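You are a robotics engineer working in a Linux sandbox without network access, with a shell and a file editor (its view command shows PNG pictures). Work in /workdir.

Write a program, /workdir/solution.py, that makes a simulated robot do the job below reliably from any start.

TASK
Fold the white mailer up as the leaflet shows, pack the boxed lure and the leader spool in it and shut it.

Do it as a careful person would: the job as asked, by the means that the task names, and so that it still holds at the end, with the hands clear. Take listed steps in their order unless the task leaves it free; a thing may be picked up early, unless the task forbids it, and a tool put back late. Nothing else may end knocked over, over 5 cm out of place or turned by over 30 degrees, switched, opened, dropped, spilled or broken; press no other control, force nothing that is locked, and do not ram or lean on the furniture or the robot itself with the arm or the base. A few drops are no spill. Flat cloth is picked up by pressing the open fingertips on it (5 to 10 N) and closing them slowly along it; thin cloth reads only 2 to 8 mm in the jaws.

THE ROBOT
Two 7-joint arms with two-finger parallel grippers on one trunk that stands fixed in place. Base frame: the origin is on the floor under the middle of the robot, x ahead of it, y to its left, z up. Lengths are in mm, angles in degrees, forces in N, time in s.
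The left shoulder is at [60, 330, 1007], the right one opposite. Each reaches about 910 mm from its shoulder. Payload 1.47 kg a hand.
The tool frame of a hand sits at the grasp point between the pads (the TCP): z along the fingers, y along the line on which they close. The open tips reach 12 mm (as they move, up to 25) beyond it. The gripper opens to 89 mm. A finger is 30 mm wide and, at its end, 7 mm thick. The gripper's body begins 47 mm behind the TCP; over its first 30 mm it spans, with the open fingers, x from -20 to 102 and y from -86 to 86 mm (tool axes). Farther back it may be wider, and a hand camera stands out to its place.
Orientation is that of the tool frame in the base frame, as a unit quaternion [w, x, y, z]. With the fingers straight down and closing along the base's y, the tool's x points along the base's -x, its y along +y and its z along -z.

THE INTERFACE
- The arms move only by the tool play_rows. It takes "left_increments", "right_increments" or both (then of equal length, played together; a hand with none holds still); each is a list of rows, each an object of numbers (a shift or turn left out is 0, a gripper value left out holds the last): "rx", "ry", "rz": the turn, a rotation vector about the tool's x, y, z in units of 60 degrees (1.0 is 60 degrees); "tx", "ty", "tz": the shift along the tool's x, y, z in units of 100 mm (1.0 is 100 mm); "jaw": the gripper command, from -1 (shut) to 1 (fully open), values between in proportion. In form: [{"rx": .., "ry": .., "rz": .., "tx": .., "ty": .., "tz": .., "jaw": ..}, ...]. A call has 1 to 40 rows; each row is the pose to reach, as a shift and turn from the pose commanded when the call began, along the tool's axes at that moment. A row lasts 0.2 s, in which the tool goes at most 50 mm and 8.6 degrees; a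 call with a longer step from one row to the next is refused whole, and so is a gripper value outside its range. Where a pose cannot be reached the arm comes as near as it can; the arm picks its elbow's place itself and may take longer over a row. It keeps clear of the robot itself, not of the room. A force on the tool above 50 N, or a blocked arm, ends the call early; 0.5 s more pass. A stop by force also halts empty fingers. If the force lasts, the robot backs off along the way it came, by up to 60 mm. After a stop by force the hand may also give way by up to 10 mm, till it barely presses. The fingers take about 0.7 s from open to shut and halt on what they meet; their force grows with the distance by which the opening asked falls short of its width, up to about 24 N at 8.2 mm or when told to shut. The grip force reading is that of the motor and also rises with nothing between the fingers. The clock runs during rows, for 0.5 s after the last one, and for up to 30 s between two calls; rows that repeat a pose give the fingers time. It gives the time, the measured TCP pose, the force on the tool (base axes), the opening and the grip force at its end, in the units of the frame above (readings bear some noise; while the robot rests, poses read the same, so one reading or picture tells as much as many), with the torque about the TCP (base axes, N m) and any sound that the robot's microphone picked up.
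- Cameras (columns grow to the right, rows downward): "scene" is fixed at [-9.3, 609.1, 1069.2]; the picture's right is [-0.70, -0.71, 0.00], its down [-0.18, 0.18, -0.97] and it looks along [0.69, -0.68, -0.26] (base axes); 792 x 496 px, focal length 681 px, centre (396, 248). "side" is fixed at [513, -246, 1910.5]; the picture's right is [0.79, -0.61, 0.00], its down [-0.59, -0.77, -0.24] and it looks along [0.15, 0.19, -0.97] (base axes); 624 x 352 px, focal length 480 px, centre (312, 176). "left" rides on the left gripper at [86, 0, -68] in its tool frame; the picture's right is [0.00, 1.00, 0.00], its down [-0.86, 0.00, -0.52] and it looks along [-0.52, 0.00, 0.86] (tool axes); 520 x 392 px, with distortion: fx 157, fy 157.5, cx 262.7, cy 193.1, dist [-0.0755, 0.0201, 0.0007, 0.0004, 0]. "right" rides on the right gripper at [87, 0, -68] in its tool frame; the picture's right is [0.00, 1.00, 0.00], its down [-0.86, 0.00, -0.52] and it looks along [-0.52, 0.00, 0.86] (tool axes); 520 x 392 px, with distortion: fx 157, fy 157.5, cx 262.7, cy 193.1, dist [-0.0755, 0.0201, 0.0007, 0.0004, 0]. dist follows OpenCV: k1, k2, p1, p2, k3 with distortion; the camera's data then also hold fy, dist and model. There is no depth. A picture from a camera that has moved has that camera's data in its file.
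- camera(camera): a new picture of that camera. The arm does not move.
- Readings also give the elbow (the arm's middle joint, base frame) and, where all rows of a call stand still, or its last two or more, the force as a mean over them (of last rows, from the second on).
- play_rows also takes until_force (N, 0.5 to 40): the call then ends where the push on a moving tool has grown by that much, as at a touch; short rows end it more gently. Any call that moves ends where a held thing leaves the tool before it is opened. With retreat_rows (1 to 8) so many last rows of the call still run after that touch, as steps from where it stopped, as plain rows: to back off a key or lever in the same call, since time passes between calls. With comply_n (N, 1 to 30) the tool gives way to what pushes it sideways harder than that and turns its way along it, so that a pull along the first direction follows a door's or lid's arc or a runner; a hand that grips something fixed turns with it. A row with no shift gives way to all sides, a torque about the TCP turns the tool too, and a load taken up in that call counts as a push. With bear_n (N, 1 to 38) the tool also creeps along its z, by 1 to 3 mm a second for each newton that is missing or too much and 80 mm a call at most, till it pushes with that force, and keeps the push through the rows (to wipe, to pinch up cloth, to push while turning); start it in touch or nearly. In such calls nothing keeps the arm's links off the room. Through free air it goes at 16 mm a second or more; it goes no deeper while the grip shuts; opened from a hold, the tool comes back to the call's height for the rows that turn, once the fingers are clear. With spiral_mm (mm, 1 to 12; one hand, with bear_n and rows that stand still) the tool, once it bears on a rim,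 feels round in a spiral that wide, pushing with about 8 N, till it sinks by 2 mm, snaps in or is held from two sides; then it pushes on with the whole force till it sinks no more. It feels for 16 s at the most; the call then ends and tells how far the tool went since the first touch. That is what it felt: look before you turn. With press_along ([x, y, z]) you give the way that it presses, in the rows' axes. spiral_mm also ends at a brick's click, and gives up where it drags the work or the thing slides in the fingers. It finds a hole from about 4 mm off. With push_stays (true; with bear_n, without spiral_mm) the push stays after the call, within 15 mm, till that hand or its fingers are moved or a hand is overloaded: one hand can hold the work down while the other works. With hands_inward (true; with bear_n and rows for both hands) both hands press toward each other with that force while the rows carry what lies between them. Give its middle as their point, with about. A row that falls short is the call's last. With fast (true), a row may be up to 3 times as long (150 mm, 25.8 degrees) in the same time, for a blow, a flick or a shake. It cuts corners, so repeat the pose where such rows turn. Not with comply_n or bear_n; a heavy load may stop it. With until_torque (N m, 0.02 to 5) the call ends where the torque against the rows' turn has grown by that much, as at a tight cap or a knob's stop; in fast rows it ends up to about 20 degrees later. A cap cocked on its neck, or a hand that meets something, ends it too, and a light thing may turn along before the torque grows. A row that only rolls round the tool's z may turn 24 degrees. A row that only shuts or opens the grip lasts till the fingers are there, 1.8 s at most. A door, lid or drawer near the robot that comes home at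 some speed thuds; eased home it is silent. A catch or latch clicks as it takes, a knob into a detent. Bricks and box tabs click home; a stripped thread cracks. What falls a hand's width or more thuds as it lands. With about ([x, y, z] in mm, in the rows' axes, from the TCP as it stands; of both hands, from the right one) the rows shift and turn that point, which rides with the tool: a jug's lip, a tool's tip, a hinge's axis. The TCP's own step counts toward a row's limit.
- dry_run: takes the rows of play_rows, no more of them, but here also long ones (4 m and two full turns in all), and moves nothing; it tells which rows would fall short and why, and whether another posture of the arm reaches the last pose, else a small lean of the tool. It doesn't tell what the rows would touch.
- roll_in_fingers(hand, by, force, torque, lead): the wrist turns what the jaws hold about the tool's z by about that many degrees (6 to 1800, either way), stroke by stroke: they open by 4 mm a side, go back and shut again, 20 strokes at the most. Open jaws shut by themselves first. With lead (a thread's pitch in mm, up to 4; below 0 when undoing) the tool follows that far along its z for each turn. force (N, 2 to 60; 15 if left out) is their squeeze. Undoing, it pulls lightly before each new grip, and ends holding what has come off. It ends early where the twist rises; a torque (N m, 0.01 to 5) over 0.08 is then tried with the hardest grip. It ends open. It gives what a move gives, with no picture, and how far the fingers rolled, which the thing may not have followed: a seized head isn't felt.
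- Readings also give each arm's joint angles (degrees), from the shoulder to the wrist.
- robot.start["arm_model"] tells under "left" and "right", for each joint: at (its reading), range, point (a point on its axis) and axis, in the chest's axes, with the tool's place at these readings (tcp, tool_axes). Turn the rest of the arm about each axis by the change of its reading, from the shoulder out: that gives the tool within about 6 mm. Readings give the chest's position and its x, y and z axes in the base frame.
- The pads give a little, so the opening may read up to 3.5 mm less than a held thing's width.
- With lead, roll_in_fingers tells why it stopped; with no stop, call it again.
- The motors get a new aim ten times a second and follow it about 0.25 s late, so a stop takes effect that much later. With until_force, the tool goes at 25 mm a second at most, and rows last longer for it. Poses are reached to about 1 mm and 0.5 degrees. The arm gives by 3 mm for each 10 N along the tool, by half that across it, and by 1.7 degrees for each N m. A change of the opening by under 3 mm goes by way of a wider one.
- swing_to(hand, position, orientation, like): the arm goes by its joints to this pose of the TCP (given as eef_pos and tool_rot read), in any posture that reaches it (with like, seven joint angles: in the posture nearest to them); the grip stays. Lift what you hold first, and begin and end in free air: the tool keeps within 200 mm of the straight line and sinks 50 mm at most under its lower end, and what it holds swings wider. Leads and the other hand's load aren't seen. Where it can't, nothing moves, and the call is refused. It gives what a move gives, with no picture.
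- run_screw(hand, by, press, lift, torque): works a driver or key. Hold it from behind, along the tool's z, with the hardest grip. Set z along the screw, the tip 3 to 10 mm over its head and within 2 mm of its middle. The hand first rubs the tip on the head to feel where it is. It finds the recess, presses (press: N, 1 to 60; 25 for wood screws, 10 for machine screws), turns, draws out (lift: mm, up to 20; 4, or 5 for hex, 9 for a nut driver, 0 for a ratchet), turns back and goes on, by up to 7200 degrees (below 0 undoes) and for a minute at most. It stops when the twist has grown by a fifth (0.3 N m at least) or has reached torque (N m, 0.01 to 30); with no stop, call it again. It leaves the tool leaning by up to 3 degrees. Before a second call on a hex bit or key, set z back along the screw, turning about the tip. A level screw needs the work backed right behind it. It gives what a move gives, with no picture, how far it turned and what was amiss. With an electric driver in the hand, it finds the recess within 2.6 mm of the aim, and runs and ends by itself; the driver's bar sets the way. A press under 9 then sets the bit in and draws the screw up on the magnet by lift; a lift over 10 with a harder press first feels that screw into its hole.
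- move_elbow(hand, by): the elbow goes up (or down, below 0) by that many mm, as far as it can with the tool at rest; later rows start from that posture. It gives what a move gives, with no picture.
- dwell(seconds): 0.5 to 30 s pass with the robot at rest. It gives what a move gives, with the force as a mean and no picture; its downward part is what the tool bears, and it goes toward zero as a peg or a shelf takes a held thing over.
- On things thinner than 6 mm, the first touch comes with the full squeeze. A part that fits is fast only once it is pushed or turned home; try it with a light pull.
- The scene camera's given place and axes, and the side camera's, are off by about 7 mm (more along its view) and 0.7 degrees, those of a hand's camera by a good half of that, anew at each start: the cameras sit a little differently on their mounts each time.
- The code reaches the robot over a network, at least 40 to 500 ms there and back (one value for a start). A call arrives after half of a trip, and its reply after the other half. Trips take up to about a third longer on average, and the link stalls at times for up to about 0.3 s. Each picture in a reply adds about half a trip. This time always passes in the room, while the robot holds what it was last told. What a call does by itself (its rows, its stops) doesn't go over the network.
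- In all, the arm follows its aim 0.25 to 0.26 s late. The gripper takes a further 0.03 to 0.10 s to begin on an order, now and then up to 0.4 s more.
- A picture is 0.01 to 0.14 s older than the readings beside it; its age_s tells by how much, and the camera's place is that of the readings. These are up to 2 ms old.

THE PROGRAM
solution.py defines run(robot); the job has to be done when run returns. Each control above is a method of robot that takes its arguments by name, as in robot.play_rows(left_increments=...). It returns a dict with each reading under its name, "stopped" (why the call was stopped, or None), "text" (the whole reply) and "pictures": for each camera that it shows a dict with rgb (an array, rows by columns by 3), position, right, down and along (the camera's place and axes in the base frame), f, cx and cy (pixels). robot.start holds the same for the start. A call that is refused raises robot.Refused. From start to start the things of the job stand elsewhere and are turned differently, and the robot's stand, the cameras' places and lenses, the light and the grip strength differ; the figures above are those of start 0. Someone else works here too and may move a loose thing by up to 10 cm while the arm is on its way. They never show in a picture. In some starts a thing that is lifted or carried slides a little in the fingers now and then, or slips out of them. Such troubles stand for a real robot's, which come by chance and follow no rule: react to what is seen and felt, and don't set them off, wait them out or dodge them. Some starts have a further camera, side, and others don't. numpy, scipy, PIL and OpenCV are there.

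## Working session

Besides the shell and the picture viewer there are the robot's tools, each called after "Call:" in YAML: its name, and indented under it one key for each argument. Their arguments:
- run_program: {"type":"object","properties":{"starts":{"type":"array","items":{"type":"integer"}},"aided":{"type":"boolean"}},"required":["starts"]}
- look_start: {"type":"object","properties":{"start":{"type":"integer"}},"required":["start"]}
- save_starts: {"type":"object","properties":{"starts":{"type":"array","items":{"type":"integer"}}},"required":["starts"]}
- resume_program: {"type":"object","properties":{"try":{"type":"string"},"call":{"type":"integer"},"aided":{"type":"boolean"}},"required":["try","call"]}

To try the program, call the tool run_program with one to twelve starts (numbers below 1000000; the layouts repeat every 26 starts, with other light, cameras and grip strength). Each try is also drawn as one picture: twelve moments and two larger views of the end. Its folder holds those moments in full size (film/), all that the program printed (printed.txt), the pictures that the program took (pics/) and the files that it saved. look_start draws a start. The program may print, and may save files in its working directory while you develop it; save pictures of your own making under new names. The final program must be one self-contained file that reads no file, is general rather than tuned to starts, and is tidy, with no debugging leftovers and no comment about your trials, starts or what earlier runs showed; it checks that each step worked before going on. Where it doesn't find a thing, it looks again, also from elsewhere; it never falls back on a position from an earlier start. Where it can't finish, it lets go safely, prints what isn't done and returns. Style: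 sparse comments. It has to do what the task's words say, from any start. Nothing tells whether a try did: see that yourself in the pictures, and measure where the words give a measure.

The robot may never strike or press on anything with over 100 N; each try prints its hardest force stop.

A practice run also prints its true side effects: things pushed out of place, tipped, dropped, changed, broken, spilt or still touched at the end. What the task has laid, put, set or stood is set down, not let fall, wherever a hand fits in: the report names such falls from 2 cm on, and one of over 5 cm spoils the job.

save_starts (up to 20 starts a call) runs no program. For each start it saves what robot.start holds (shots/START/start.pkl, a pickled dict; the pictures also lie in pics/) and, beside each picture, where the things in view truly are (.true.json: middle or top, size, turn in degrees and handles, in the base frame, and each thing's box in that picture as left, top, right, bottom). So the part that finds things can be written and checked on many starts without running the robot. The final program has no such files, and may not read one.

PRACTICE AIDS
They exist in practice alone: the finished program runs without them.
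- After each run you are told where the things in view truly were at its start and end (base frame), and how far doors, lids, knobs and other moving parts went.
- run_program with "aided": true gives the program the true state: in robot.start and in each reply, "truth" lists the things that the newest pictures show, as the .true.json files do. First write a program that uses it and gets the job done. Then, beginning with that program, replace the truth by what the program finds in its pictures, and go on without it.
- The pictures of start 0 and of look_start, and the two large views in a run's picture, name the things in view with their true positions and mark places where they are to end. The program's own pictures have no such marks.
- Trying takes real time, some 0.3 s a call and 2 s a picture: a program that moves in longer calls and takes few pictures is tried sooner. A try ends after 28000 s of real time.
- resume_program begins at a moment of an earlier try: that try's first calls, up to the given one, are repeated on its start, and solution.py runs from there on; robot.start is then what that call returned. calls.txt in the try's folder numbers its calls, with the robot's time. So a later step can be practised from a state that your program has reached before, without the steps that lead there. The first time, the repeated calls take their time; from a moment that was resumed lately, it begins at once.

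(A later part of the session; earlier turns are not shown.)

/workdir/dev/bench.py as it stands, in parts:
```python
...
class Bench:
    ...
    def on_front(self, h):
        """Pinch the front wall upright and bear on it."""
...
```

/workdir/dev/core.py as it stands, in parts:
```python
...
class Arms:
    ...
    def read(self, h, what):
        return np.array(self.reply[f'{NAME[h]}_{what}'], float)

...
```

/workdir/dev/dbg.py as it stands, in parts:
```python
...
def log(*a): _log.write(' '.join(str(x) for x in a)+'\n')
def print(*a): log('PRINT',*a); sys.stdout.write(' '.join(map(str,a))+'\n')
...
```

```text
truly, at the start (base frame, mm): white mailer middle [614.0, 71.0, 741.0], turned 152.0 degrees; boxed lure middle [586.0, 310.0, 749.0], turned -177.0 degrees; white mailer inside top [612.0, 68.0, 743.0], turned 152.0 degrees; leader spool middle [736.0, -167.0, 748.0], turned 101.0 degrees; white mailer right front ear middle [553.0, 204.0, 741.0], turned to -0.0 degrees (shut 90.0, open 0.0); white mailer right inner wall middle [445.0, 161.0, 741.0], turned to -0.0 degrees (shut 90.0, open 0.0); white mailer right wall top middle [474.0, 145.0, 741.0], turned to -0.0 degrees (shut 90.0, open 0.0); white mailer right outer wall middle [504.0, 129.0, 741.0], turned to -0.0 degrees (shut 90.0, open 0.0); white mailer tuck flap middle [491.0, -160.0, 741.0], turned to -0.0 degrees (shut 90.0, open 0.0); white mailer lid middle [531.0, -86.0, 741.0], turned to -0.0 degrees (shut 90.0, open 0.0); white mailer right back ear middle [470.0, 48.0, 741.0], turned to -0.0 degrees (shut 90.0, open 0.0); white mailer right lid wing middle [438.0, -37.0, 741.0], turned to -0.0 degrees (shut 90.0, open 0.0); white mailer front wall middle [656.0, 150.0, 741.0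], turned to 0.0 degrees (shut 90.0, open 0.0); white mailer left lid wing middle [623.0, -135.0, 741.0], turned to 0.0 degrees (shut 90.0, open 0.0); white mailer back wall middle [572.0, -8.0, 741.0], turned to -0.0 degrees (shut 90.0, open 0.0); white mailer left back ear middle [675.0, -61.0, 741.0], turned to 0.0 degrees (shut 90.0, open 0.0)
truly, at the end (base frame, mm): white mailer middle [553.0, 9.0, 741.0], turned -91.0 degrees; boxed lure middle [586.0, 10.0, 752.0], turned -91.0 degrees; white mailer inside top [557.0, 9.0, 743.0], turned -91.0 degrees; leader spool middle [531.0, 8.0, 751.0], turned 140.0 degrees; white mailer right wall top middle [552.0, -81.0, 803.0], turned to 81.0 degrees (shut 90.0, open 0.0); white mailer left wall top middle [554.0, 99.0, 803.0], turned to 80.4 degrees (shut 90.0, open 0.0); white mailer right outer wall middle [552.0, -85.0, 772.0], turned to 89.6 degrees (shut 90.0, open 0.0); white mailer left outer wall middle [554.0, 102.0, 772.0], turned to 89.6 degrees (shut 90.0, open 0.0); white mailer right lid wing middle [553.0, -68.0, 778.0], turned to 102.9 degrees (shut 90.0, open 0.0); white mailer right inner wall middle [552.0, -78.0, 774.0], turned to 98.2 degrees (shut 90.0, open 0.0); white mailer left inner wall middle [554.0, 95.0, 774.0], turned to 98.9 degrees (shut 90.0, open 0.0); white mailer left lid wing middle [554.0, 86.0, 778.0], turned to 102.9 degrees (shut 90.0, open 0.0); white mailer right front ear middle [519.0, -81.0, 771.0], turned to 89.5 degrees (shut 90.0, open 0.0); white mailer right back ear middle [585.0, -82.0, 770.0], turned to 89.5 degrees (shut 90.0, open 0.0); white mailer left front ear middle [521.0, 99.0, 771.0], turned to 89.5 degrees (shut 90.0, open 0.0); white mailer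 left back ear middle [586.0, 99.0, 770.0], turned to 89.5 degrees (shut 90.0, open 0.0)
truly, parts that move: white mailer right front ear turns from 90 (shut) to 0 (open) degrees: -0 at the start, -17.9 to 149.5 on the way, 89.5 at the end; white mailer right inner wall turns from 90 (shut) to 0 (open) degrees: -0 at the start, -0 to 107.2 on the way, 98.2 at the end; white mailer right wall top turns from 90 (shut) to 0 (open) degrees: -0 at the start, -0.8 to 95.9 on the way, 81 at the end; white mailer right outer wall turns from 90 (shut) to 0 (open) degrees: -0 at the start, -0.1 to 90.4 on the way, 89.6 at the end; white mailer tuck flap turns from 90 (shut) to 0 (open) degrees: -0 at the start, -0.5 to 109.8 on the way, 88.5 at the end; white mailer lid turns from 90 (shut) to 0 (open) degrees: -0 at the start, -3.5 to 91.1 on the way, 91 at the end; white mailer right back ear turns from 90 (shut) to 0 (open) degrees: -0 at the start, -73.5 to 144.6 on the way, 89.5 at the end; white mailer right lid wing turns from 90 (shut) to 0 (open) degrees: -0 at the start, -0 to 172 on the way, 102.9 at the end
The mailer is folded, packed and shut.

start 282: the program ran to its end; ended at 747 s after 313 calls; force stops 0; side effects: none; picture: runs/064_start282/film.png
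truly, at the start (base frame, mm): white mailer middle [579.0, 60.0, 741.0], turned -95.0 degrees; boxed lure middle [778.0, 313.0, 749.0], turned -4.0 degrees; white mailer inside top [583.0, 59.0, 743.0], turned -95.0 degrees; leader spool middle [721.0, -222.0, 748.0], turned 112.0 degrees; white mailer right front ear middle [481.0, -49.0, 741.0], turned to -0.0 degrees (shut 90.0, open 0.0); white mailer right inner wall middle [563.0, -131.0, 741.0], turned to 0.0 degrees (shut 90.0, open 0.0); white mailer right wall top middle [565.0, -98.0, 741.0], turned to 0.0 degrees (shut 90.0, open 0.0); white mailer right outer wall middle [568.0, -64.0, 741.0], turned to -0.0 degrees (shut 90.0, open 0.0); white mailer front wall middle [490.0, 67.0, 741.0], turned to 0.0 degrees (shut 90.0, open 0.0); white mailer right back ear middle [657.0, -64.0, 741.0], turned to 0.0 degrees (shut 90.0, open 0.0); white mailer back wall middle [668.0, 52.0, 741.0], turned to -0.0 degrees (shut 90.0, open 0.0); white mailer right lid wing middle [748.0, -59.0, 741.0], turned to 0.0 degrees (shut 90.0, open 0.0); white mailer left front ear middle [500.0, 183.0, 741.0], turned to -0.0 degrees (shut 90.0, open 0.0)
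truly, at the end (base frame, mm): white mailer middle [544.0, 8.0, 741.0], turned -90.0 degrees; boxed lure middle [575.0, 7.0, 752.0], turned 90.0 degrees; white mailer inside top [548.0, 8.0, 743.0], turned -90.0 degrees; leader spool middle [522.0, 7.0, 751.0], turned 153.0 degrees; white mailer right wall top middle [544.0, -82.0, 803.0], turned to 81.4 degrees (shut 90.0, open 0.0); white mailer left wall top middle [544.0, 98.0, 803.0], turned to 80.4 degrees (shut 90.0, open 0.0); white mailer right outer wall middle [544.0, -85.0, 772.0], turned to 89.6 degrees (shut 90.0, open 0.0); white mailer right lid wing middle [544.0, -69.0, 778.0], turned to 101.7 degrees (shut 90.0, open 0.0); white mailer right inner wall middle [544.0, -78.0, 774.0], turned to 97.8 degrees (shut 90.0, open 0.0); white mailer left outer wall middle [544.0, 102.0, 772.0], turned to 89.6 degrees (shut 90.0, open 0.0); white mailer right front ear middle [510.0, -82.0, 771.0], turned to 89.5 degrees (shut 90.0, open 0.0); white mailer left lid wing middle [544.0, 85.0, 778.0], turned to 102.9 degrees (shut 90.0, open 0.0); white mailer left inner wall middle [544.0, 94.0, 774.0], turned to 98.8 degrees (shut 90.0, open 0.0); white mailer right back ear middle [576.0, -82.0, 770.0], turned to 89.5 degrees (shut 90.0, open 0.0); white mailer left front ear middle [511.0, 98.0, 771.0], turned to 89.5 degrees (shut 90.0, open 0.0); white mailer left back ear middle [576.0, 98.0, 770.0], turned to 89.5 degrees (shut 90.0, open 0.0)
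truly, parts that move: white mailer right front ear turns from 90 (shut) to 0 (open) degrees: -0 at the start, -17.4 to 151.9 on the way, 89.5 at the end; white mailer right inner wall turns from 90 (shut) to 0 (open) degrees: 0 at the start, -1.1 to 101 on the way, 97.8 at the end; white mailer right wall top turns from 90 (shut) to 0 (open) degrees: 0 at the start, -0.8 to 97.1 on the way, 81.4 at the end; white mailer right outer wall turns from 90 (shut) to 0 (open) degrees: -0 at the start, -0 to 90.4 on the way, 89.6 at the end; white mailer front wall turns from 90 (shut) to 0 (open) degrees: 0 at the start, 0 to 143 on the way, 89.1 at the end; white mailer right back ear turns from 90 (shut) to 0 (open) degrees: 0 at the start, -74.8 to 145.8 on the way, 89.5 at the end; white mailer back wall turns from 90 (shut) to 0 (open) degrees: -0 at the start, -0 to 161.4 on the way, 91.3 at the end; white mailer right lid wing turns from 90 (shut) to 0 (open) degrees: 0 at the start, 0 to 172 on the way, 101.7 at the end
The mailer is folded, packed and shut.

start 283: the program ran to its end; ended at 764 s after 301 calls; force stops 0; side effects: none; picture: runs/064_start283/film.png
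truly, at the start (base frame, mm): white mailer middle [572.0, 48.0, 741.0], turned -94.0 degrees; boxed lure middle [781.0, 262.0, 749.0], turned 99.0 degrees; white mailer inside top [576.0, 47.0, 743.0], turned -94.0 degrees; leader spool middle [652.0, -338.0, 748.0], turned 86.0 degrees; white mailer right front ear middle [475.0, -61.0, 741.0], turned to -0.0 degrees (shut 90.0, open 0.0); white mailer right inner wall middle [557.0, -143.0, 741.0], turned to 0.0 degrees (shut 90.0, open 0.0); white mailer right wall top middle [559.0, -110.0, 741.0], turned to 0.0 degrees (shut 90.0, open 0.0); white mailer right outer wall middle [562.0, -76.0, 741.0], turned to -0.0 degrees (shut 90.0, open 0.0); white mailer front wall middle [483.0, 55.0, 741.0], turned to 0.0 degrees (shut 90.0, open 0.0); white mailer right back ear middle [651.0, -75.0, 741.0], turned to 0.0 degrees (shut 90.0, open 0.0); white mailer back wall middle [661.0, 41.0, 741.0], turned to -0.0 degrees (shut 90.0, open 0.0); white mailer right lid wing middle [741.0, -70.0, 741.0], turned to 0.0 degrees (shut 90.0, open 0.0)
truly, at the end (base frame, mm): white mailer middle [543.0, 10.0, 741.0], turned -90.0 degrees; boxed lure middle [574.0, 9.0, 752.0], turned 90.0 degrees; white mailer inside top [547.0, 10.0, 743.0], turned -90.0 degrees; leader spool middle [520.0, 9.0, 751.0], turned 126.0 degrees; white mailer right wall top middle [543.0, -80.0, 803.0], turned to 80.8 degrees (shut 90.0, open 0.0); white mailer left wall top middle [543.0, 100.0, 803.0], turned to 80.0 degrees (shut 90.0, open 0.0); white mailer right outer wall middle [543.0, -83.0, 772.0], turned to 89.6 degrees (shut 90.0, open 0.0); white mailer right inner wall middle [543.0, -76.0, 774.0], turned to 98.5 degrees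 (shut 90.0, open 0.0); white mailer right lid wing middle [543.0, -67.0, 778.0], turned to 102.9 degrees (shut 90.0, open 0.0); white mailer right front ear middle [510.0, -80.0, 771.0], turned to 89.5 degrees (shut 90.0, open 0.0); white mailer left outer wall middle [543.0, 104.0, 772.0], turned to 89.6 degrees (shut 90.0, open 0.0); white mailer right back ear middle [575.0, -80.0, 770.0], turned to 89.5 degrees (shut 90.0, open 0.0); white mailer left lid wing middle [543.0, 87.0, 778.0], turned to 101.9 degrees (shut 90.0, open 0.0); white mailer left inner wall middle [543.0, 97.0, 774.0], turned to 99.2 degrees (shut 90.0, open 0.0); white mailer left front ear middle [510.0, 100.0, 771.0], turned to 89.5 degrees (shut 90.0, open 0.0); white mailer left back ear middle [575.0, 100.0, 770.0], turned to 89.5 degrees (shut 90.0, open 0.0)
truly, parts that move: white mailer right front ear turns from 90 (shut) to 0 (open) degrees: -0 at the start, -17.4 to 151.2 on the way, 89.5 at the end; white mailer right inner wall turns from 90 (shut) to 0 (open) degrees: 0 at the start, -0.4 to 108.4 on the way, 98.5 at the end; white mailer right wall top turns from 90 (shut) to 0 (open) degrees: 0 at the start, -0.8 to 97.1 on the way, 80.8 at the end; white mailer right outer wall turns from 90 (shut) to 0 (open) degrees: -0 at the start, -0 to 90.4 on the way, 89.6 at the end; white mailer front wall turns from 90 (shut) to 0 (open) degrees: 0 at the start, 0 to 143 on the way, 89.1 at the end; white mailer right back ear turns from 90 (shut) to 0 (open) degrees: 0 at the start, -75.4 to 145.3 on the way, 89.5 at the end; white mailer back wall turns from 90 (shut) to 0 (open) degrees: -0 at the start, -0 to 161.6 on the way, 91.3 at the end; white mailer right lid wing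 turns from 90 (shut) to 0 (open) degrees: 0 at the start, 0 to 172 on the way, 102.9 at the end
The mailer is folded, packed and shut.
```

```bash
cd /workdir; cp dev/fold.py dev/fold_064.py; cp dev/bench.py dev/bench_064.py; for s in 272 273 274 275 276 277 278 279 280 281 282 283; do grep "^X" runs/064_start$s/log.txt | sed 's/ [0-9]*:w/ w/g' | cut -c1-330; done
```

```text
X 0 right 1 ('stuck',22) 0 w30,g1,f2,90/95/59 w89,g0,f0,50/56/43 w89,g0,f-0,50/56/43
X RESUME:w89,g0,f-0,50/56/43 w89,g0,f1,50/56/43 w89,g1,f-0,90/56/43 w54,g0,f-0,90/56/43
X 0 right 2 ('log',) 0 w30,g1,f1,90/89/67 w27,g4,f0,89/92/71 w24,g6,f-3,89/86/79 w20,g8,f-4,89/79/90 w10,g27,f-4,90/80/101 w10,g17,f4,90/80/101* w30,g0,f0,90/80/99* w35,g0,f-0,90/80/99*
X 0 left 1 ('log',) -5 w31,g1,f1,90/91/66 w27,g3,f0,89/91/73 w24,g5,f-2,89/83/84 w19,g4,f-4,89/76/95 w10,g28,f-0,90/76/104 w10,g18,f11,90/76/104 w10,g17,f21,90/78/102 w10,g17,f25,90/81/100* w30,g0,f-0,90/80/99* w34,g0,f-0,90/80/99*
X 1 right 1 ('log',) 0 w29,g2,f1,90/97/59 w28,g8,f0,89/96/65 w24,g5,f-1,89/86/79 w18,g5,f-2,89/75/96 w10,g27,f-0,90/82/98* w10,g27,f9,90/82/98* w30,g0,f0,90/82/97* w34,g0,f1,90/82/97*
X 1 left 1 ('stuck',22) 0 w32,g2,f2,90/91/64 w88,g0,f0,51/52/46 w88,g0,f0,51/52/46
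X RESUME:w88,g0,f-0,51/52/46 w89,g0,f0,50/52/46 w89,g1,f-0,90/52/46 w54,g0,f0,90/52/46
X 1 left 2 ('log',) 0 w31,g2,f2,89/82/73 w25,g2,f-0,89/84/80 w23,g3,f-0,89/78/87 w18,g1,f-0,90/70/108 w9,g29,f-0,90/71/109 w9,g17,f7,90/71/109 w9,g17,f17,90/72/108 w10,g18,f21,90/80/100 w10,g18,f21,90/80/100* w30,g0,f-0,90/80/100* w35,g0,f-0,90/80/100*
X 2 right 1 ('stuck',26) 0 w32,g1,f3,90/94/60 w89,g0,f1,51/57/36 w89,g0,f-0,51/57/36
X RESUME:w89,g0,f0,51/57/36 w89,g0,f1,50/57/36 w89,g1,f-0,90/57/36 w54,g1,f-0,90/57/36
X 2 right 2 ('log',) 0 w31,g1,f1,90/95/60 w28,g6,f-2,89/95/66 w25,g8,f-3,89/88/76 w21,g7,f-4,89/80/89 w10,g28,f-4,90/75/105 w9,g14,f2,90/75/105 w9,g14,f14,90/77/103 w9,g14,f18,90/80/100* w30,g0,f-0,90/80/99* w35,g0,f-0,90/80/99*
X 2 left 1 ('log',) -5 w32,g1,f1,89/95/61 w29,g7,f-2,89/95/67 w25,g7,f-3,89/86/80 w21,g8,f-4,89/78/91 w10,g7,f-4,90/71/109 w9,g18,f4,90/72/108 w10,g18,f11,90/72/108 w10,g18,f20,90/77/103 w10,g18,f23,90/80/100* w30,g0,f-1,90/80/99* w35,g0,f-1,90/80/99*
X 3 right 1 ('log',) 0 w31,g1,f2,90/95/59 w28,g5,f-1,89/97/64 w24,g8,f-2,89/88/77 w20,g7,f-3,89/78/91 w9,g28,f-5,90/76/104 w10,g18,f4,90/76/104 w10,g18,f13,90/77/104 w10,g16,f21,90/80/100* w30,g0,f-0,90/80/99* w35,g0,f0,90/80/99*
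X 3 left 1 ('stuck',26) 0 w32,g2,f2,89/91/63 w89,g0,f0,51/54/39 w89,g0,f0,51/54/39
X RESUME:w89,g0,f0,51/54/39 w89,g0,f-1,51/54/39 w89,g0,f-0,90/53/39 w55,g1,f-0,89/53/39
X 3 left 2 ('log',) 0 w31,g1,f2,89/89/65 w26,g3,f-0,89/91/72 w24,g6,f-2,89/86/80 w20,g6,f-4,89/79/90 w9,g28,f-5,90/71/109 w9,g17,f2,90/71/109 w10,g17,f11,90/72/108 w10,g18,f21,90/76/104 w10,g17,f24,90/80/100* w30,g0,f-1,90/80/99* w35,g0,f-1,90/80/99*
X 4 right 1 ('fail',18) 0 w31,g2,f3,90/93/61 w28,g6,f0,89/97/64 w25,g8,f-1,89/88/77 w20,g6,f-3,89/78/91
X RESUME:w88,g0,f-0,50/55/46 w88,g0,f1,48/55/46 w89,g1,f0,90/55/46 w54,g1,f-0,89/55/46
X 4 right 2 ('log',) 0 w31,g0,f1,89/86/70 w26,g2,f1,89/88/75 w23,g4,f-2,89/84/82 w19,g6,f-4,89/77/92 w9,g28,f-3,90/71/109 w9,g18,f6,90/71/109 w9,g17,f12,90/72/108 w9,g15,f16,90/79/102 w9,g16,f17,90/80/100* w30,g0,f1,90/80/99* w35,g0,f0,90/80/99*
X 4 left 1 ('log',) -5 w32,g2,f3,90/91/65 w27,g4,f0,89/90/74 w23,g4,f-1,89/83/84 w19,g5,f-2,89/76/95 w10,g28,f-4,90/71/110 w10,g17,f6,90/71/109 w10,g17,f16,90/73/107 w10,g18,f21,90/80/100* w30,g0,f0,90/80/99* w36,g0,f-0,90/80/99*
X 5 right 1 ('log',) 0 w31,g1,f4,90/94/60 w28,g5,f0,89/96/65 w24,g8,f-2,89/87/78 w21,g10,f-2,89/80/88 w10,g26,f-4,90/73/108 w10,g16,f3,90/74/107 w10,g15,f13,90/74/106 w10,g16,f21,90/80/100* w30,g0,f0,90/80/99* w35,g0,f0,90/80/99*
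X 5 left 1 ('fail',18) 0 w31,g1,f1,90/91/63 w26,g3,f-2,89/92/72 w24,g6,f-3,89/86/80 w20,g7,f-4,89/78/91
X RESUME:w89,g0,f0,50/53/46 w89,g0,f-1,50/52/46 w89,g0,f0,90/52/46 w54,g0,f-0,90/52/46
X 5 left 2 ('log',) 0 w31,g1,f2,90/83/72 w26,g2,f0,89/85/79 w23,g3,f-2,89/83/84 w20,g6,f-4,89/78/92 w9,g25,f-5,90/73/107 w9,g15,f3,90/74/107 w9,g16,f13,90/74/106 w10,g16,f21,90/78/102 w10,g14,f21,90/80/100* w30,g0,f0,90/80/99* w35,g0,f0,90/80/99*
X 6 right 1 ('fail',0) 0 w32,g2,f4,90/94/59 w27,g6,f0,89/95/66 w22,g0,f0,89/74/99 w19,g2,f-0,89/76/95 w9,g28,f0,90/80/101
X 6 left 1 ('log',) -5 w32,g1,f2,90/92/65 w28,g4,f0,89/91/73 w23,g0,f0,89/72/102 w18,g1,f0,89/75/97 w9,g28,f0,90/78/103 w10,g17,f12,90/78/102 w9,g17,f20,90/80/100* w30,g0,f-1,90/81/99* w35,g0,f0,90/81/99*
X 7 right 1 ('log',) 0 w31,g1,f1,90/92/64 w27,g4,f0,89/95/67 w24,g6,f-0,89/86/80 w19,g5,f-0,89/78/92 w9,g27,f-0,90/77/104 w9,g17,f5,90/77/104 w9,g17,f15,90/78/102 w10,g17,f20,90/80/100* w30,g0,f0,90/80/99* w35,g0,f0,90/80/99*
X 7 left 1 ('fail',0) 0 w31,g1,f2,90/91/64 w27,g2,f0,89/92/71 w23,g1,f-2,89/84/82 w20,g7,f-2,89/80/88 w9,g28,f0,90/80/100*
X 8 right 1 ('log',) 0 w31,g0,f2,90/92/62 w28,g4,f-1,89/96/65 w25,g7,f-2,89/90/74 w21,g9,f-3,89/81/87 w9,g20,f-3,90/78/102 w9,g12,f4,90/79/102 w9,g12,f13,90/80/100* w30,g0,f1,90/80/99* w34,g0,f-1,90/80/99*
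X 8 left 1 ('log',) 0 w32,g1,f2,89/93/61 w27,g2,f-2,89/94/68 w24,g7,f-2,89/88/77 w21,g6,f-3,89/80/88 w9,g20,f-4,90/71/109 w9,g13,f4,90/72/108 w9,g12,f13,90/77/104 w9,g11,f13,90/80/100* w30,g0,f0,90/80/99* w35,g0,f0,90/80/99*
X 9 right 1 ('log',) 0 w31,g1,f2,90/93/61 w28,g6,f-0,89/95/66 w25,g6,f-2,89/88/77 w20,g5,f-4,89/78/91 w10,g22,f-5,90/73/107 w10,g14,f4,90/73/107 w10,g14,f12,90/75/106 w10,g12,f13,90/80/100 w10,g11,f16,90/80/100* w30,g0,f-0,90/80/99* w35,g0,f-0,90/80/99*
X 9 left 1 ('log',) 0 w31,g1,f2,89/96/59 w28,g4,f0,89/96/66 w25,g6,f-3,89/89/76 w20,g4,f-3,89/78/91 w9,g21,f-5,90/70/110 w9,g14,f4,90/71/109 w9,g14,f12,90/73/108 w10,g14,f15,90/80/101 w10,g12,f18,90/80/100* w30,g0,f1,90/80/99* w35,g0,f-2,90/80/99*
X 10 right 1 ('log',) 0 w32,g1,f3,90/94/60 w28,g6,f-0,89/97/64 w25,g7,f-3,89/88/77 w20,g6,f-4,89/79/90 w9,g28,f-3,90/80/101 w9,g14,f5,90/80/100 w10,g14,f12,90/80/100* w30,g0,f-1,90/80/99* w35,g0,f0,90/80/99*
X 10 left 1 ('log',) 0 w31,g1,f1,90/90/64 w26,g2,f-1,89/91/72 w24,g5,f-3,89/87/78 w20,g6,f-4,89/79/90 w9,g27,f2,90/79/102 w10,g14,f14,90/80/101 w9,g15,f18,90/80/100* w30,g0,f1,90/80/99* w35,g0,f-1,90/80/99*
X 11 right 1 ('log',) 0 w31,g2,f4,90/94/60 w27,g4,f-0,89/94/68 w24,g8,f-3,89/87/78 w20,g7,f-3,89/78/91 w10,g27,f-5,90/72/108 w10,g17,f1,90/73/107 w10,g17,f13,90/73/107 w10,g18,f21,90/77/103 w10,g17,f24,90/80/100* w30,g0,f0,90/80/99* w35,g0,f-1,90/80/99*
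X 11 left 1 ('log',) 0 w31,g1,f2,90/91/64 w26,g0,f1,89/84/80 w23,g4,f-4,89/83/84 w18,g0,f1,90/70/107 w9,g27,f-2,90/71/109 w9,g17,f7,90/71/109 w9,g17,f18,90/72/108 w10,g17,f24,90/80/100* w30,g0,f1,90/80/99* w35,g0,f-0,90/80/99*
```

```bash
cd /workdir; python3 - <<'E'
import glob,re
for f in sorted(glob.glob('runs/064_*/log.txt')):
    t=open(f).read(); L=re.findall(r'\[(\d+)\] LOOK (\w) (\w+) (\S+) (\d+) \S+ err \[(.*?)\]',t)
    bad=[(x[0],x[2],x[3],x[4],x[5]) for x in L if x[2]!='True' or float(x[3])<.86 or int(x[4])<50 or max(abs(float(v)) for v in x[5].split())>3.5]
    print(f[9:17],len(L),bad,'SHORT',t.count('SHORT'),'tilt',max(int(m.split(',')[-1]) for m in re.findall(r'M\[(.*?)\]',t)),'pinches',len(re.findall(r'_go:1<on_front.*w[23]\b.*',t)))
E
grep -A9 "LOOK.*B=9.*F=" runs/064_start281/log.txt | head -14 | cut -c1-150
```

```text
start272 32 [('197', 'True', '0.96', '92', '1.8 4.6 0.2')] SHORT 0 tilt 3 pinches 0
start273 32 [] SHORT 0 tilt 3 pinches 0
start274 32 [] SHORT 0 tilt 2 pinches 0
start275 32 [] SHORT 0 tilt 3 pinches 0
start276 34 [] SHORT 0 tilt 3 pinches 0
start277 33 [('98', 'True', '0.85', '98', '-0.5  0.8  0.2')] SHORT 0 tilt 3 pinches 0
start278 30 [] SHORT 0 tilt 3 pinches 0
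start279 31 [] SHORT 0 tilt 22 pinches 0
start280 31 [] SHORT 0 tilt 3 pinches 0
start281 31 [('299', 'True', '0.99', '83', '-4.2  1.8 -0.1')] SHORT 0 tilt 2 pinches 0
start282 31 [] SHORT 0 tilt 3 pinches 0
start283 31 [] SHORT 0 tilt 3 pinches 0
[125] LOOK l True 0.97 90 0.6s err [ 0.5 -0.  -0. ] [509.5  14.3  -1.2] B=97/96 L=0/0 F=59/61 lbe=-37/-37 rbe=-37/-37
[126] _go:3<rise r[-0.2 -0.7  0.1]w75
[127] _go:3<reach r[ 0.3 -0.1 -0.6]w89
[128] LOOK r True 0.93 70 0.6s err [ 0.1  0.2 -0. ] [509.4  13.3  -1.7]
[129] _go:3<reach l[ 0.1  0.8 -0.3]w45
[130] _go:3<reach l[-0.1 -0.6  1.2]w66
[131] _go:3<on_front l[-0.2 -0.   2.3]w3 F=90 B=92
[132] LOOK r True 0.95 55 0.7s err [0.3 0.2 0.3] [509.8  14.9  -1.6]
[133] _go:3<draw_box l[-0.1  0.  -0.2]w3
[134] _go:3<draw_box l[-0.   0.3  1.4]w3 M[592, 10, 741, 0, 0]
```

```bash
cd /workdir; grep -B4 -A10 "M\[.*, 22\]" runs/064_start279/log.txt | cut -c1-170; cd dev; ./mk; cp ../solution.py ../final_065.py; python3 -m pyflakes ../solution.py 2>&1 | head; wc -l ../solution.py
```

```text
[80] _go:3<break_back l[1.3 0.8 0.6]w70 r[-2.3 -2.4 19. ]w52 B=57 lw=8 L=12
[81] _go:3<break_back l[-0.5 -0.6  0.5]w70 r[-1.6 -2.7 19.4]w52 B=22 lw=1 L=0
[82] _go:3<reach l[-1.   0.1 -0.4]w87 r[-1.4 -2.5 19.2]w52
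[83] LOOK l True 0.94 117 0.9s err [-0.3 -0.1  0.1] [504.8  -0.    2. ] B=22/22 L=-0/0
[84] _go:3<rise r[ 0.6 -0.1  0.6]w55 M[509, 0, 764, 2, 22]
[87] _go:3<reach r[ 0.8 -0.1  0.5]w70 M[504, 0, 743, 2, 1]
[88] _go:3<bear r[-5.3  0.1 22.2]w74
[89] press:6<bear r[-5.3  0.4 24. ]w73
[90] press:6<bear r[-4.8 -0.1 24.8]w73
[91] press:6<bear r[-3.5  0.2 24.7]w74
[92] LOOK l True 0.94 148 0.6s err [-0.5 -0.2 -0.1] [504.3  -0.3   1.9]
[93] _go:3<flip_back l[-0.5 -0.4  0. ]w0 r[-5.2  0.7 25.1]w74
[94] _go:3<flip_back l[ 3.4  3.1 13. ]w0 r[-4.5 -0.  24.1]w74 B=141 lbe=-8 rbe=-8 M[505, 0, 741, 2, 0]
[95] _go:3<flip_back l[ 4.4  2.3 21.5]w0 r[-4.4 -0.1 24.3]w74 B=150 lbe=-30 rbe=-30
[96] _go:3<flip_back l[ 2.5  2.4 20.3]w0 r[-4.3 -0.1 24.2]w74 F=60 B=162 lbe=-75 rbe=-75 L=-4
python3.13: No module named pyflakes
1314 ../solution.py
```

Call:
run_program:
  starts: [284,285,286,287,288,289,290,291,292,293,294,295]
  aided: false

```text
start 284: the program ran to its end; ended at 783 s after 312 calls; force stops 0; side effects: none; picture: runs/065_start284/film.png
truly, at the start (base frame, mm): white mailer middle [595.0, 76.0, 741.0], turned -110.0 degrees; boxed lure middle [843.0, 331.0, 749.0], turned -83.0 degrees; white mailer inside top [599.0, 75.0, 743.0], turned -110.0 degrees; leader spool middle [661.0, -277.0, 748.0], turned 81.0 degrees
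truly, at the end (base frame, mm): white mailer middle [544.0, 9.0, 741.0], turned -91.0 degrees; boxed lure middle [575.0, 11.0, 752.0], turned -91.0 degrees; white mailer inside top [548.0, 9.0, 743.0], turned -91.0 degrees; leader spool middle [519.0, 9.0, 751.0], turned 119.0 degrees; white mailer right wall top middle [543.0, -81.0, 803.0], turned to 81.1 degrees (shut 90.0, open 0.0); white mailer left wall top middle [546.0, 99.0, 803.0], turned to 80.0 degrees (shut 90.0, open 0.0); white mailer right outer wall middle [543.0, -84.0, 772.0], turned to 89.6 degrees (shut 90.0, open 0.0); white mailer left outer wall middle [546.0, 103.0, 772.0], turned to 89.6 degrees (shut 90.0, open 0.0); white mailer right lid wing middle [543.0, -68.0, 778.0], turned to 101.8 degrees (shut 90.0, open 0.0); white mailer right inner wall middle [543.0, -77.0, 774.0], turned to 98.1 degrees (shut 90.0, open 0.0); white mailer left lid wing middle [546.0, 86.0, 778.0], turned to 102.9 degrees (shut 90.0, open 0.0); white mailer left inner wall middle [546.0, 95.0, 774.0], turned to 99.2 degrees (shut 90.0, open 0.0); white mailer right front ear middle [510.0, -81.0, 771.0], turned to 89.5 degrees (shut 90.0, open 0.0); white mailer left front ear middle [512.0, 100.0, 771.0], turned to 89.5 degrees (shut 90.0, open 0.0); white mailer left back ear middle [578.0, 99.0, 770.0], turned to 89.5 degrees (shut 90.0, open 0.0); white mailer right back ear middle [575.0, -82.0, 770.0], turned to 89.5 degrees (shut 90.0, open 0.0)
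truly, parts that move: white mailer left front ear turns from 90 (shut) to 0 (open) degrees: -0 at the start, -16.1 to 148.6 on the way, 89.5 at the end; white mailer front wall turns from 90 (shut) to 0 (open) degrees: 0 at the start, 0 to 142.5 on the way, 89.1 at the end; white mailer left outer wall turns from 90 (shut) to 0 (open) degrees: -0 at the start, -0 to 90.4 on the way, 89.6 at the end; white mailer left wall top turns from 90 (shut) to 0 (open) degrees: 0 at the start, 0 to 91.8 on the way, 80 at the end; white mailer left inner wall turns from 90 (shut) to 0 (open) degrees: 0 at the start, 0 to 108.9 on the way, 99.2 at the end; white mailer left back ear turns from 90 (shut) to 0 (open) degrees: 0 at the start, -75.2 to 142.6 on the way, 89.5 at the end; white mailer right front ear turns from 90 (shut) to 0 (open) degrees: -0 at the start, -16.1 to 148.6 on the way, 89.5 at the end; white mailer back wall turns from 90 (shut) to 0 (open) degrees: -0 at the start, -0 to 161.5 on the way, 91.3 at the end
The mailer is folded, packed and shut.

start 285: the program ran to its end; ended at 839 s after 313 calls; force stops 0; side effects: none; picture: runs/065_start285/film.png
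truly, at the start (base frame, mm): white mailer middle [579.0, 94.0, 741.0], turned -79.0 degrees; boxed lure middle [688.0, 445.0, 749.0], turned -16.0 degrees; white mailer inside top [582.0, 95.0, 743.0], turned -79.0 degrees; leader spool middle [667.0, -257.0, 748.0], turned 63.0 degrees
truly, at the end (base frame, mm): white mailer middle [545.0, 8.0, 741.0], turned -90.0 degrees; boxed lure middle [577.0, 7.0, 752.0], turned 89.0 degrees; white mailer inside top [549.0, 8.0, 743.0], turned -90.0 degrees; leader spool middle [522.0, 8.0, 751.0], turned 102.0 degrees; white mailer right wall top middle [544.0, -82.0, 803.0], turned to 81.1 degrees (shut 90.0, open 0.0); white mailer left wall top middle [545.0, 98.0, 803.0], turned to 80.6 degrees (shut 90.0, open 0.0); white mailer right outer wall middle [544.0, -86.0, 772.0], turned to 89.6 degrees (shut 90.0, open 0.0); white mailer right lid wing middle [545.0, -69.0, 778.0], turned to 103.0 degrees (shut 90.0, open 0.0); white mailer right inner wall middle [544.0, -79.0, 774.0], turned to 98.2 degrees (shut 90.0, open 0.0); white mailer left outer wall middle [545.0, 101.0, 772.0], turned to 89.6 degrees (shut 90.0, open 0.0); white mailer right front ear middle [511.0, -82.0, 771.0], turned to 89.5 degrees (shut 90.0, open 0.0); white mailer left inner wall middle [545.0, 94.0, 774.0], turned to 98.6 degrees (shut 90.0, open 0.0); white mailer left lid wing middle [545.0, 85.0, 778.0], turned to 103.0 degrees (shut 90.0, open 0.0); white mailer right back ear middle [576.0, -83.0, 770.0], turned to 89.5 degrees (shut 90.0, open 0.0); white mailer left front ear middle [512.0, 98.0, 771.0], turned to 89.5 degrees (shut 90.0, open 0.0); white mailer left back ear middle [577.0, 98.0, 770.0], turned to 89.5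 degrees (shut 90.0, open 0.0)
truly, parts that move: white mailer left front ear turns from 90 (shut) to 0 (open) degrees: -0 at the start, -16.7 to 149.2 on the way, 89.5 at the end; white mailer left wall top turns from 90 (shut) to 0 (open) degrees: 0 at the start, 0 to 93 on the way, 80.6 at the end; white mailer left outer wall turns from 90 (shut) to 0 (open) degrees: -0 at the start, -0 to 90.4 on the way, 89.6 at the end; white mailer left inner wall turns from 90 (shut) to 0 (open) degrees: 0 at the start, -1 to 104.5 on the way, 98.6 at the end; white mailer left back ear turns from 90 (shut) to 0 (open) degrees: 0 at the start, -75.7 to 142 on the way, 89.5 at the end; white mailer front wall turns from 90 (shut) to 0 (open) degrees: 0 at the start, 0 to 142.7 on the way, 89.1 at the end; white mailer back wall turns from 90 (shut) to 0 (open) degrees: -0 at the start, -0 to 161.6 on the way, 91.3 at the end; white mailer left lid wing turns from 90 (shut) to 0 (open) degrees: 0 at the start, -0.8 to 172 on the way, 103 at the end
The mailer is folded, packed and shut.

start 286: the program ran to its end; ended at 845 s after 336 calls; force stops 0; side effects: none; picture: runs/065_start286/film.png
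truly, at the start (base frame, mm): white mailer middle [568.0, 0.0, 741.0], turned -65.0 degrees; boxed lure middle [649.0, 284.0, 749.0], turned 15.0 degrees; white mailer inside top [572.0, 2.0, 743.0], turned -65.0 degrees; leader spool middle [753.0, -236.0, 748.0], turned 122.0 degrees; white mailer left inner wall middle [488.0, 174.0, 741.0], turned to 0.0 degrees (shut 90.0, open 0.0); white mailer left wall top middle [502.0, 143.0, 741.0], turned to 0.0 degrees (shut 90.0, open 0.0); white mailer left outer wall middle [516.0, 113.0, 741.0], turned to -0.0 degrees (shut 90.0, open 0.0); white mailer left back ear middle [599.0, 142.0, 741.0], turned to 0.0 degrees (shut 90.0, open 0.0); white mailer left front ear middle [439.0, 69.0, 741.0], turned to -0.0 degrees (shut 90.0, open 0.0); white mailer left lid wing middle [686.0, 170.0, 741.0], turned to 0.0 degrees (shut 90.0, open 0.0); white mailer back wall middle [649.0, 38.0, 741.0], turned to -0.0 degrees (shut 90.0, open 0.0); white mailer front wall middle [487.0, -37.0, 741.0], turned to 0.0 degrees (shut 90.0, open 0.0); white mailer lid middle [729.0, 74.0, 741.0], turned to -0.0 degrees (shut 90.0, open 0.0); white mailer tuck flap middle [806.0, 110.0, 741.0], turned to -0.0 degrees (shut 90.0, open 0.0); white mailer right back ear middle [697.0, -68.0, 741.0], turned to 0.0 degrees (shut 90.0, open 0.0); white mailer right outer wall middle [620.0, -113.0, 741.0], turned to -0.0 degrees (shut 90.0, open 0.0)
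truly, at the end (base frame, mm): white mailer middle [545.0, 9.0, 741.0], turned -90.0 degrees; boxed lure middle [577.0, 9.0, 752.0], turned 89.0 degrees; white mailer inside top [549.0, 9.0, 743.0], turned -90.0 degrees; leader spool middle [521.0, 8.0, 751.0], turned 162.0 degrees; white mailer right wall top middle [545.0, -81.0, 803.0], turned to 81.2 degrees (shut 90.0, open 0.0); white mailer left wall top middle [545.0, 99.0, 803.0], turned to 80.0 degrees (shut 90.0, open 0.0); white mailer right outer wall middle [545.0, -84.0, 772.0], turned to 89.6 degrees (shut 90.0, open 0.0); white mailer left outer wall middle [545.0, 103.0, 772.0], turned to 89.6 degrees (shut 90.0, open 0.0); white mailer right lid wing middle [545.0, -68.0, 778.0], turned to 101.9 degrees (shut 90.0, open 0.0); white mailer right inner wall middle [545.0, -77.0, 774.0], turned to 98.1 degrees (shut 90.0, open 0.0); white mailer left inner wall middle [545.0, 96.0, 774.0], turned to 99.3 degrees (shut 90.0, open 0.0); white mailer left lid wing middle [545.0, 87.0, 778.0], turned to 101.7 degrees (shut 90.0, open 0.0); white mailer right front ear middle [511.0, -81.0, 771.0], turned to 89.5 degrees (shut 90.0, open 0.0); white mailer right back ear middle [577.0, -81.0, 770.0], turned to 89.5 degrees (shut 90.0, open 0.0); white mailer left front ear middle [512.0, 100.0, 771.0], turned to 89.5 degrees (shut 90.0, open 0.0); white mailer left back ear middle [577.0, 99.0, 770.0], turned to 89.5 degrees (shut 90.0, open 0.0)
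truly, parts that move: white mailer left inner wall turns from 90 (shut) to 0 (open) degrees: 0 at the start, -0.6 to 109.8 on the way, 99.3 at the end; white mailer left wall top turns from 90 (shut) to 0 (open) degrees: 0 at the start, 0 to 92.3 on the way, 80 at the end; white mailer left outer wall turns from 90 (shut) to 0 (open) degrees: -0 at the start, -0 to 90.4 on the way, 89.6 at the end; white mailer left back ear turns from 90 (shut) to 0 (open) degrees: 0 at the start, -74.7 to 142.2 on the way, 89.5 at the end; white mailer left front ear turns from 90 (shut) to 0 (open) degrees: -0 at the start, -16.5 to 146 on the way, 89.5 at the end; white mailer left lid wing turns from 90 (shut) to 0 (open) degrees: 0 at the start, -0.2 to 172 on the way, 101.7 at the end; white mailer back wall turns from 90 (shut) to 0 (open) degrees: -0 at the start, -0 to 161.4 on the way, 91.3 at the end; white mailer front wall turns from 90 (shut) to 0 (open) degrees: 0 at the start, 0 to 142.6 on the way, 89.1 at the end
The mailer is folded, packed and shut.

start 287: the program ran to its end; ended at 857 s after 302 calls; force stops 0; side effects: none; picture: runs/065_start287/film.png
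truly, at the start (base frame, mm): white mailer middle [579.0, -59.0, 741.0], turned -63.0 degrees; boxed lure middle [621.0, 326.0, 749.0], turned -151.0 degrees; white mailer inside top [583.0, -58.0, 743.0], turned -63.0 degrees; leader spool middle [573.0, -346.0, 748.0], turned -125.0 degrees; white mailer right front ear middle [554.0, -203.0, 741.0], turned to -0.0 degrees (shut 90.0, open 0.0); white mailer front wall middle [500.0, -100.0, 741.0], turned to 0.0 degrees (shut 90.0, open 0.0); white mailer right outer wall middle [636.0, -170.0, 741.0], turned to -0.0 degrees (shut 90.0, open 0.0); white mailer right wall top middle [651.0, -200.0, 741.0], turned to 0.0 degrees (shut 90.0, open 0.0); white mailer right inner wall middle [667.0, -230.0, 741.0], turned to 0.0 degrees (shut 90.0, open 0.0); white mailer left front ear middle [448.0, 4.0, 741.0], turned to -0.0 degrees (shut 90.0, open 0.0); white mailer left inner wall middle [492.0, 111.0, 741.0], turned to 0.0 degrees (shut 90.0, open 0.0); white mailer left wall top middle [507.0, 81.0, 741.0], turned to 0.0 degrees (shut 90.0, open 0.0); white mailer left outer wall middle [523.0, 51.0, 741.0], turned to -0.0 degrees (shut 90.0, open 0.0); white mailer right back ear middle [711.0, -123.0, 741.0], turned to 0.0 degrees (shut 90.0, open 0.0); white mailer back wall middle [659.0, -19.0, 741.0], turned to -0.0 degrees (shut 90.0, open 0.0); white mailer left back ear middle [605.0, 84.0, 741.0], turned to 0.0 degrees (shut 90.0, open 0.0)
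truly, at the end (base frame, mm): white mailer middle [543.0, 9.0, 741.0], turned -90.0 degrees; boxed lure middle [574.0, 9.0, 752.0], turned -90.0 degrees; white mailer inside top [547.0, 9.0, 743.0], turned -90.0 degrees; leader spool middle [519.0, 8.0, 751.0], turned -85.0 degrees; white mailer left wall top middle [543.0, 99.0, 803.0], turned to 80.6 degrees (shut 90.0, open 0.0); white mailer right wall top middle [542.0, -81.0, 803.0], turned to 80.4 degrees (shut 90.0, open 0.0); white mailer left outer wall middle [543.0, 102.0, 772.0], turned to 89.6 degrees (shut 90.0, open 0.0); white mailer right outer wall middle [542.0, -85.0, 772.0], turned to 89.6 degrees (shut 90.0, open 0.0); white mailer left inner wall middle [543.0, 95.0, 774.0], turned to 98.7 degrees (shut 90.0, open 0.0); white mailer left lid wing middle [543.0, 86.0, 778.0], turned to 101.9 degrees (shut 90.0, open 0.0); white mailer right lid wing middle [543.0, -68.0, 778.0], turned to 102.1 degrees (shut 90.0, open 0.0); white mailer right inner wall middle [542.0, -78.0, 774.0], turned to 98.8 degrees (shut 90.0, open 0.0); white mailer left front ear middle [510.0, 99.0, 771.0], turned to 89.5 degrees (shut 90.0, open 0.0); white mailer left back ear middle [575.0, 99.0, 770.0], turned to 89.5 degrees (shut 90.0, open 0.0); white mailer right front ear middle [509.0, -81.0, 771.0], turned to 89.5 degrees (shut 90.0, open 0.0); white mailer right back ear middle [574.0, -81.0, 770.0], turned to 89.5 degrees (shut 90.0, open 0.0)
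truly, parts that move: white mailer right front ear turns from 90 (shut) to 0 (open) degrees: -0 at the start, -17.2 to 149.4 on the way, 89.5 at the end; white mailer front wall turns from 90 (shut) to 0 (open) degrees: 0 at the start, 0 to 142.8 on the way, 89.1 at the end; white mailer right outer wall turns from 90 (shut) to 0 (open) degrees: -0 at the start, -0 to 90.4 on the way, 89.6 at the end; white mailer right wall top turns from 90 (shut) to 0 (open) degrees: 0 at the start, -0.7 to 96.4 on the way, 80.4 at the end; white mailer right inner wall turns from 90 (shut) to 0 (open) degrees: 0 at the start, -0.9 to 109.5 on the way, 98.8 at the end; white mailer left front ear turns from 90 (shut) to 0 (open) degrees: -0 at the start, -17.2 to 147.5 on the way, 89.5 at the end; white mailer left inner wall turns from 90 (shut) to 0 (open) degrees: 0 at the start, -0.1 to 102 on the way, 98.7 at the end; white mailer left wall top turns from 90 (shut) to 0 (open) degrees: 0 at the start, 0 to 92.1 on the way, 80.6 at the end
The mailer is folded, packed and shut.

start 288: the program ran to its end; ended at 918 s after 343 calls; force stops 0; side effects: none; picture: runs/065_start288/film.png
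truly, at the start (base frame, mm): white mailer middle [683.0, -10.0, 741.0], turned 124.0 degrees; boxed lure middle [642.0, 282.0, 749.0], turned 58.0 degrees; white mailer inside top [680.0, -12.0, 743.0], turned 124.0 degrees; leader spool middle [839.0, -250.0, 748.0], turned -34.0 degrees
truly, at the end (base frame, mm): white mailer middle [543.0, 8.0, 741.0], turned -90.0 degrees; boxed lure middle [575.0, 4.0, 752.0], turned 88.0 degrees; white mailer inside top [547.0, 8.0, 743.0], turned -90.0 degrees; leader spool middle [520.0, 6.0, 751.0], turned 7.0 degrees; white mailer right wall top middle [543.0, -82.0, 803.0], turned to 81.9 degrees (shut 90.0, open 0.0); white mailer left wall top middle [544.0, 98.0, 803.0], turned to 80.7 degrees (shut 90.0, open 0.0); white mailer right outer wall middle [543.0, -85.0, 772.0], turned to 89.6 degrees (shut 90.0, open 0.0); white mailer left outer wall middle [544.0, 102.0, 772.0], turned to 89.6 degrees (shut 90.0, open 0.0); white mailer right lid wing middle [543.0, -69.0, 778.0], turned to 101.8 degrees (shut 90.0, open 0.0); white mailer left lid wing middle [544.0, 85.0, 778.0], turned to 101.9 degrees (shut 90.0, open 0.0); white mailer right inner wall middle [543.0, -78.0, 773.0], turned to 97.4 degrees (shut 90.0, open 0.0); white mailer left inner wall middle [544.0, 94.0, 774.0], turned to 98.5 degrees (shut 90.0, open 0.0); white mailer right front ear middle [509.0, -82.0, 771.0], turned to 89.5 degrees (shut 90.0, open 0.0); white mailer left front ear middle [511.0, 98.0, 771.0], turned to 89.5 degrees (shut 90.0, open 0.0); white mailer left back ear middle [576.0, 98.0, 770.0], turned to 89.5 degrees (shut 90.0, open 0.0); white mailer right back ear middle [575.0, -82.0, 770.0], turned to 89.5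 degrees (shut 90.0, open 0.0)
truly, parts that move: white mailer right inner wall turns from 90 (shut) to 0 (open) degrees: 0 at the start, -0.9 to 100.6 on the way, 97.4 at the end; white mailer right wall top turns from 90 (shut) to 0 (open) degrees: 0 at the start, -0.7 to 95.7 on the way, 81.9 at the end; white mailer right outer wall turns from 90 (shut) to 0 (open) degrees: -0 at the start, -0 to 90.4 on the way, 89.6 at the end; white mailer right back ear turns from 90 (shut) to 0 (open) degrees: 0 at the start, -75.4 to 144.9 on the way, 89.5 at the end; white mailer right front ear turns from 90 (shut) to 0 (open) degrees: -0 at the start, -19 to 143.3 on the way, 89.5 at the end; white mailer right lid wing turns from 90 (shut) to 0 (open) degrees: 0 at the start, 0 to 172 on the way, 101.8 at the end; white mailer back wall turns from 90 (shut) to 0 (open) degrees: -0 at the start, -0 to 161.6 on the way, 91.3 at the end; white mailer front wall turns from 90 (shut) to 0 (open) degrees: 0 at the start, 0 to 143.7 on the way, 89.1 at the end
The mailer is folded, packed and shut.

start 289: the program ran to its end; ended at 996 s after 347 calls; force stops 0; side effects: none; picture: runs/065_start289/film.png
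truly, at the start (base frame, mm): white mailer middle [685.0, 36.0, 741.0], turned 87.0 degrees; boxed lure middle [873.0, 406.0, 749.0], turned -95.0 degrees; white mailer inside top [681.0, 36.0, 743.0], turned 87.0 degrees; leader spool middle [724.0, -275.0, 748.0], turned -3.0 degrees
truly, at the end (base frame, mm): white mailer middle [553.0, 8.0, 741.0], turned -91.0 degrees; boxed lure middle [585.0, 8.0, 752.0], turned -92.0 degrees; white mailer inside top [557.0, 8.0, 743.0], turned -91.0 degrees; leader spool middle [530.0, 8.0, 751.0], turned 36.0 degrees; white mailer left wall top middle [555.0, 99.0, 803.0], turned to 80.8 degrees (shut 90.0, open 0.0); white mailer right wall top middle [551.0, -82.0, 803.0], turned to 82.9 degrees (shut 90.0, open 0.0); white mailer left outer wall middle [556.0, 102.0, 772.0], turned to 89.6 degrees (shut 90.0, open 0.0); white mailer right outer wall middle [551.0, -85.0, 772.0], turned to 89.6 degrees (shut 90.0, open 0.0); white mailer left lid wing middle [555.0, 86.0, 778.0], turned to 102.0 degrees (shut 90.0, open 0.0); white mailer left inner wall middle [555.0, 95.0, 774.0], turned to 98.4 degrees (shut 90.0, open 0.0); white mailer right lid wing middle [552.0, -69.0, 778.0], turned to 103.0 degrees (shut 90.0, open 0.0); white mailer right inner wall middle [551.0, -78.0, 773.0], turned to 96.4 degrees (shut 90.0, open 0.0); white mailer left front ear middle [522.0, 99.0, 771.0], turned to 89.5 degrees (shut 90.0, open 0.0); white mailer right front ear middle [518.0, -81.0, 771.0], turned to 89.5 degrees (shut 90.0, open 0.0); white mailer left back ear middle [588.0, 98.0, 770.0], turned to 89.5 degrees (shut 90.0, open 0.0); white mailer right back ear middle [583.0, -83.0, 770.0], turned to 89.5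 degrees (shut 90.0, open 0.0)
truly, parts that move: white mailer right lid wing turns from 90 (shut) to 0 (open) degrees: 0 at the start, 0 to 172 on the way, 103 at the end; white mailer right back ear turns from 90 (shut) to 0 (open) degrees: 0 at the start, -74.6 to 145.3 on the way, 89.5 at the end; white mailer lid turns from 90 (shut) to 0 (open) degrees: -0 at the start, -5 to 91.1 on the way, 91 at the end; white mailer right inner wall turns from 90 (shut) to 0 (open) degrees: 0 at the start, -1 to 99.3 on the way, 96.4 at the end; white mailer right wall top turns from 90 (shut) to 0 (open) degrees: 0 at the start, -0.8 to 97.7 on the way, 82.9 at the end; white mailer tuck flap turns from 90 (shut) to 0 (open) degrees: -0 at the start, -0.1 to 110.5 on the way, 88.5 at the end; white mailer right outer wall turns from 90 (shut) to 0 (open) degrees: -0 at the start, -0.1 to 90.4 on the way, 89.6 at the end; white mailer back wall turns from 90 (shut) to 0 (open) degrees: -0 at the start, -0 to 161.3 on the way, 91.3 at the end
The mailer is folded, packed and shut.

start 290: the program ran to its end; ended at 887 s after 328 calls; force stops 0; side effects: none; picture: runs/065_start290/film.png
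truly, at the start (base frame, mm): white mailer middle [571.0, 122.0, 741.0], turned -96.0 degrees; boxed lure middle [792.0, 488.0, 749.0], turned -178.0 degrees; white mailer inside top [575.0, 121.0, 743.0], turned -96.0 degrees; leader spool middle [681.0, -189.0, 748.0], turned -34.0 degrees
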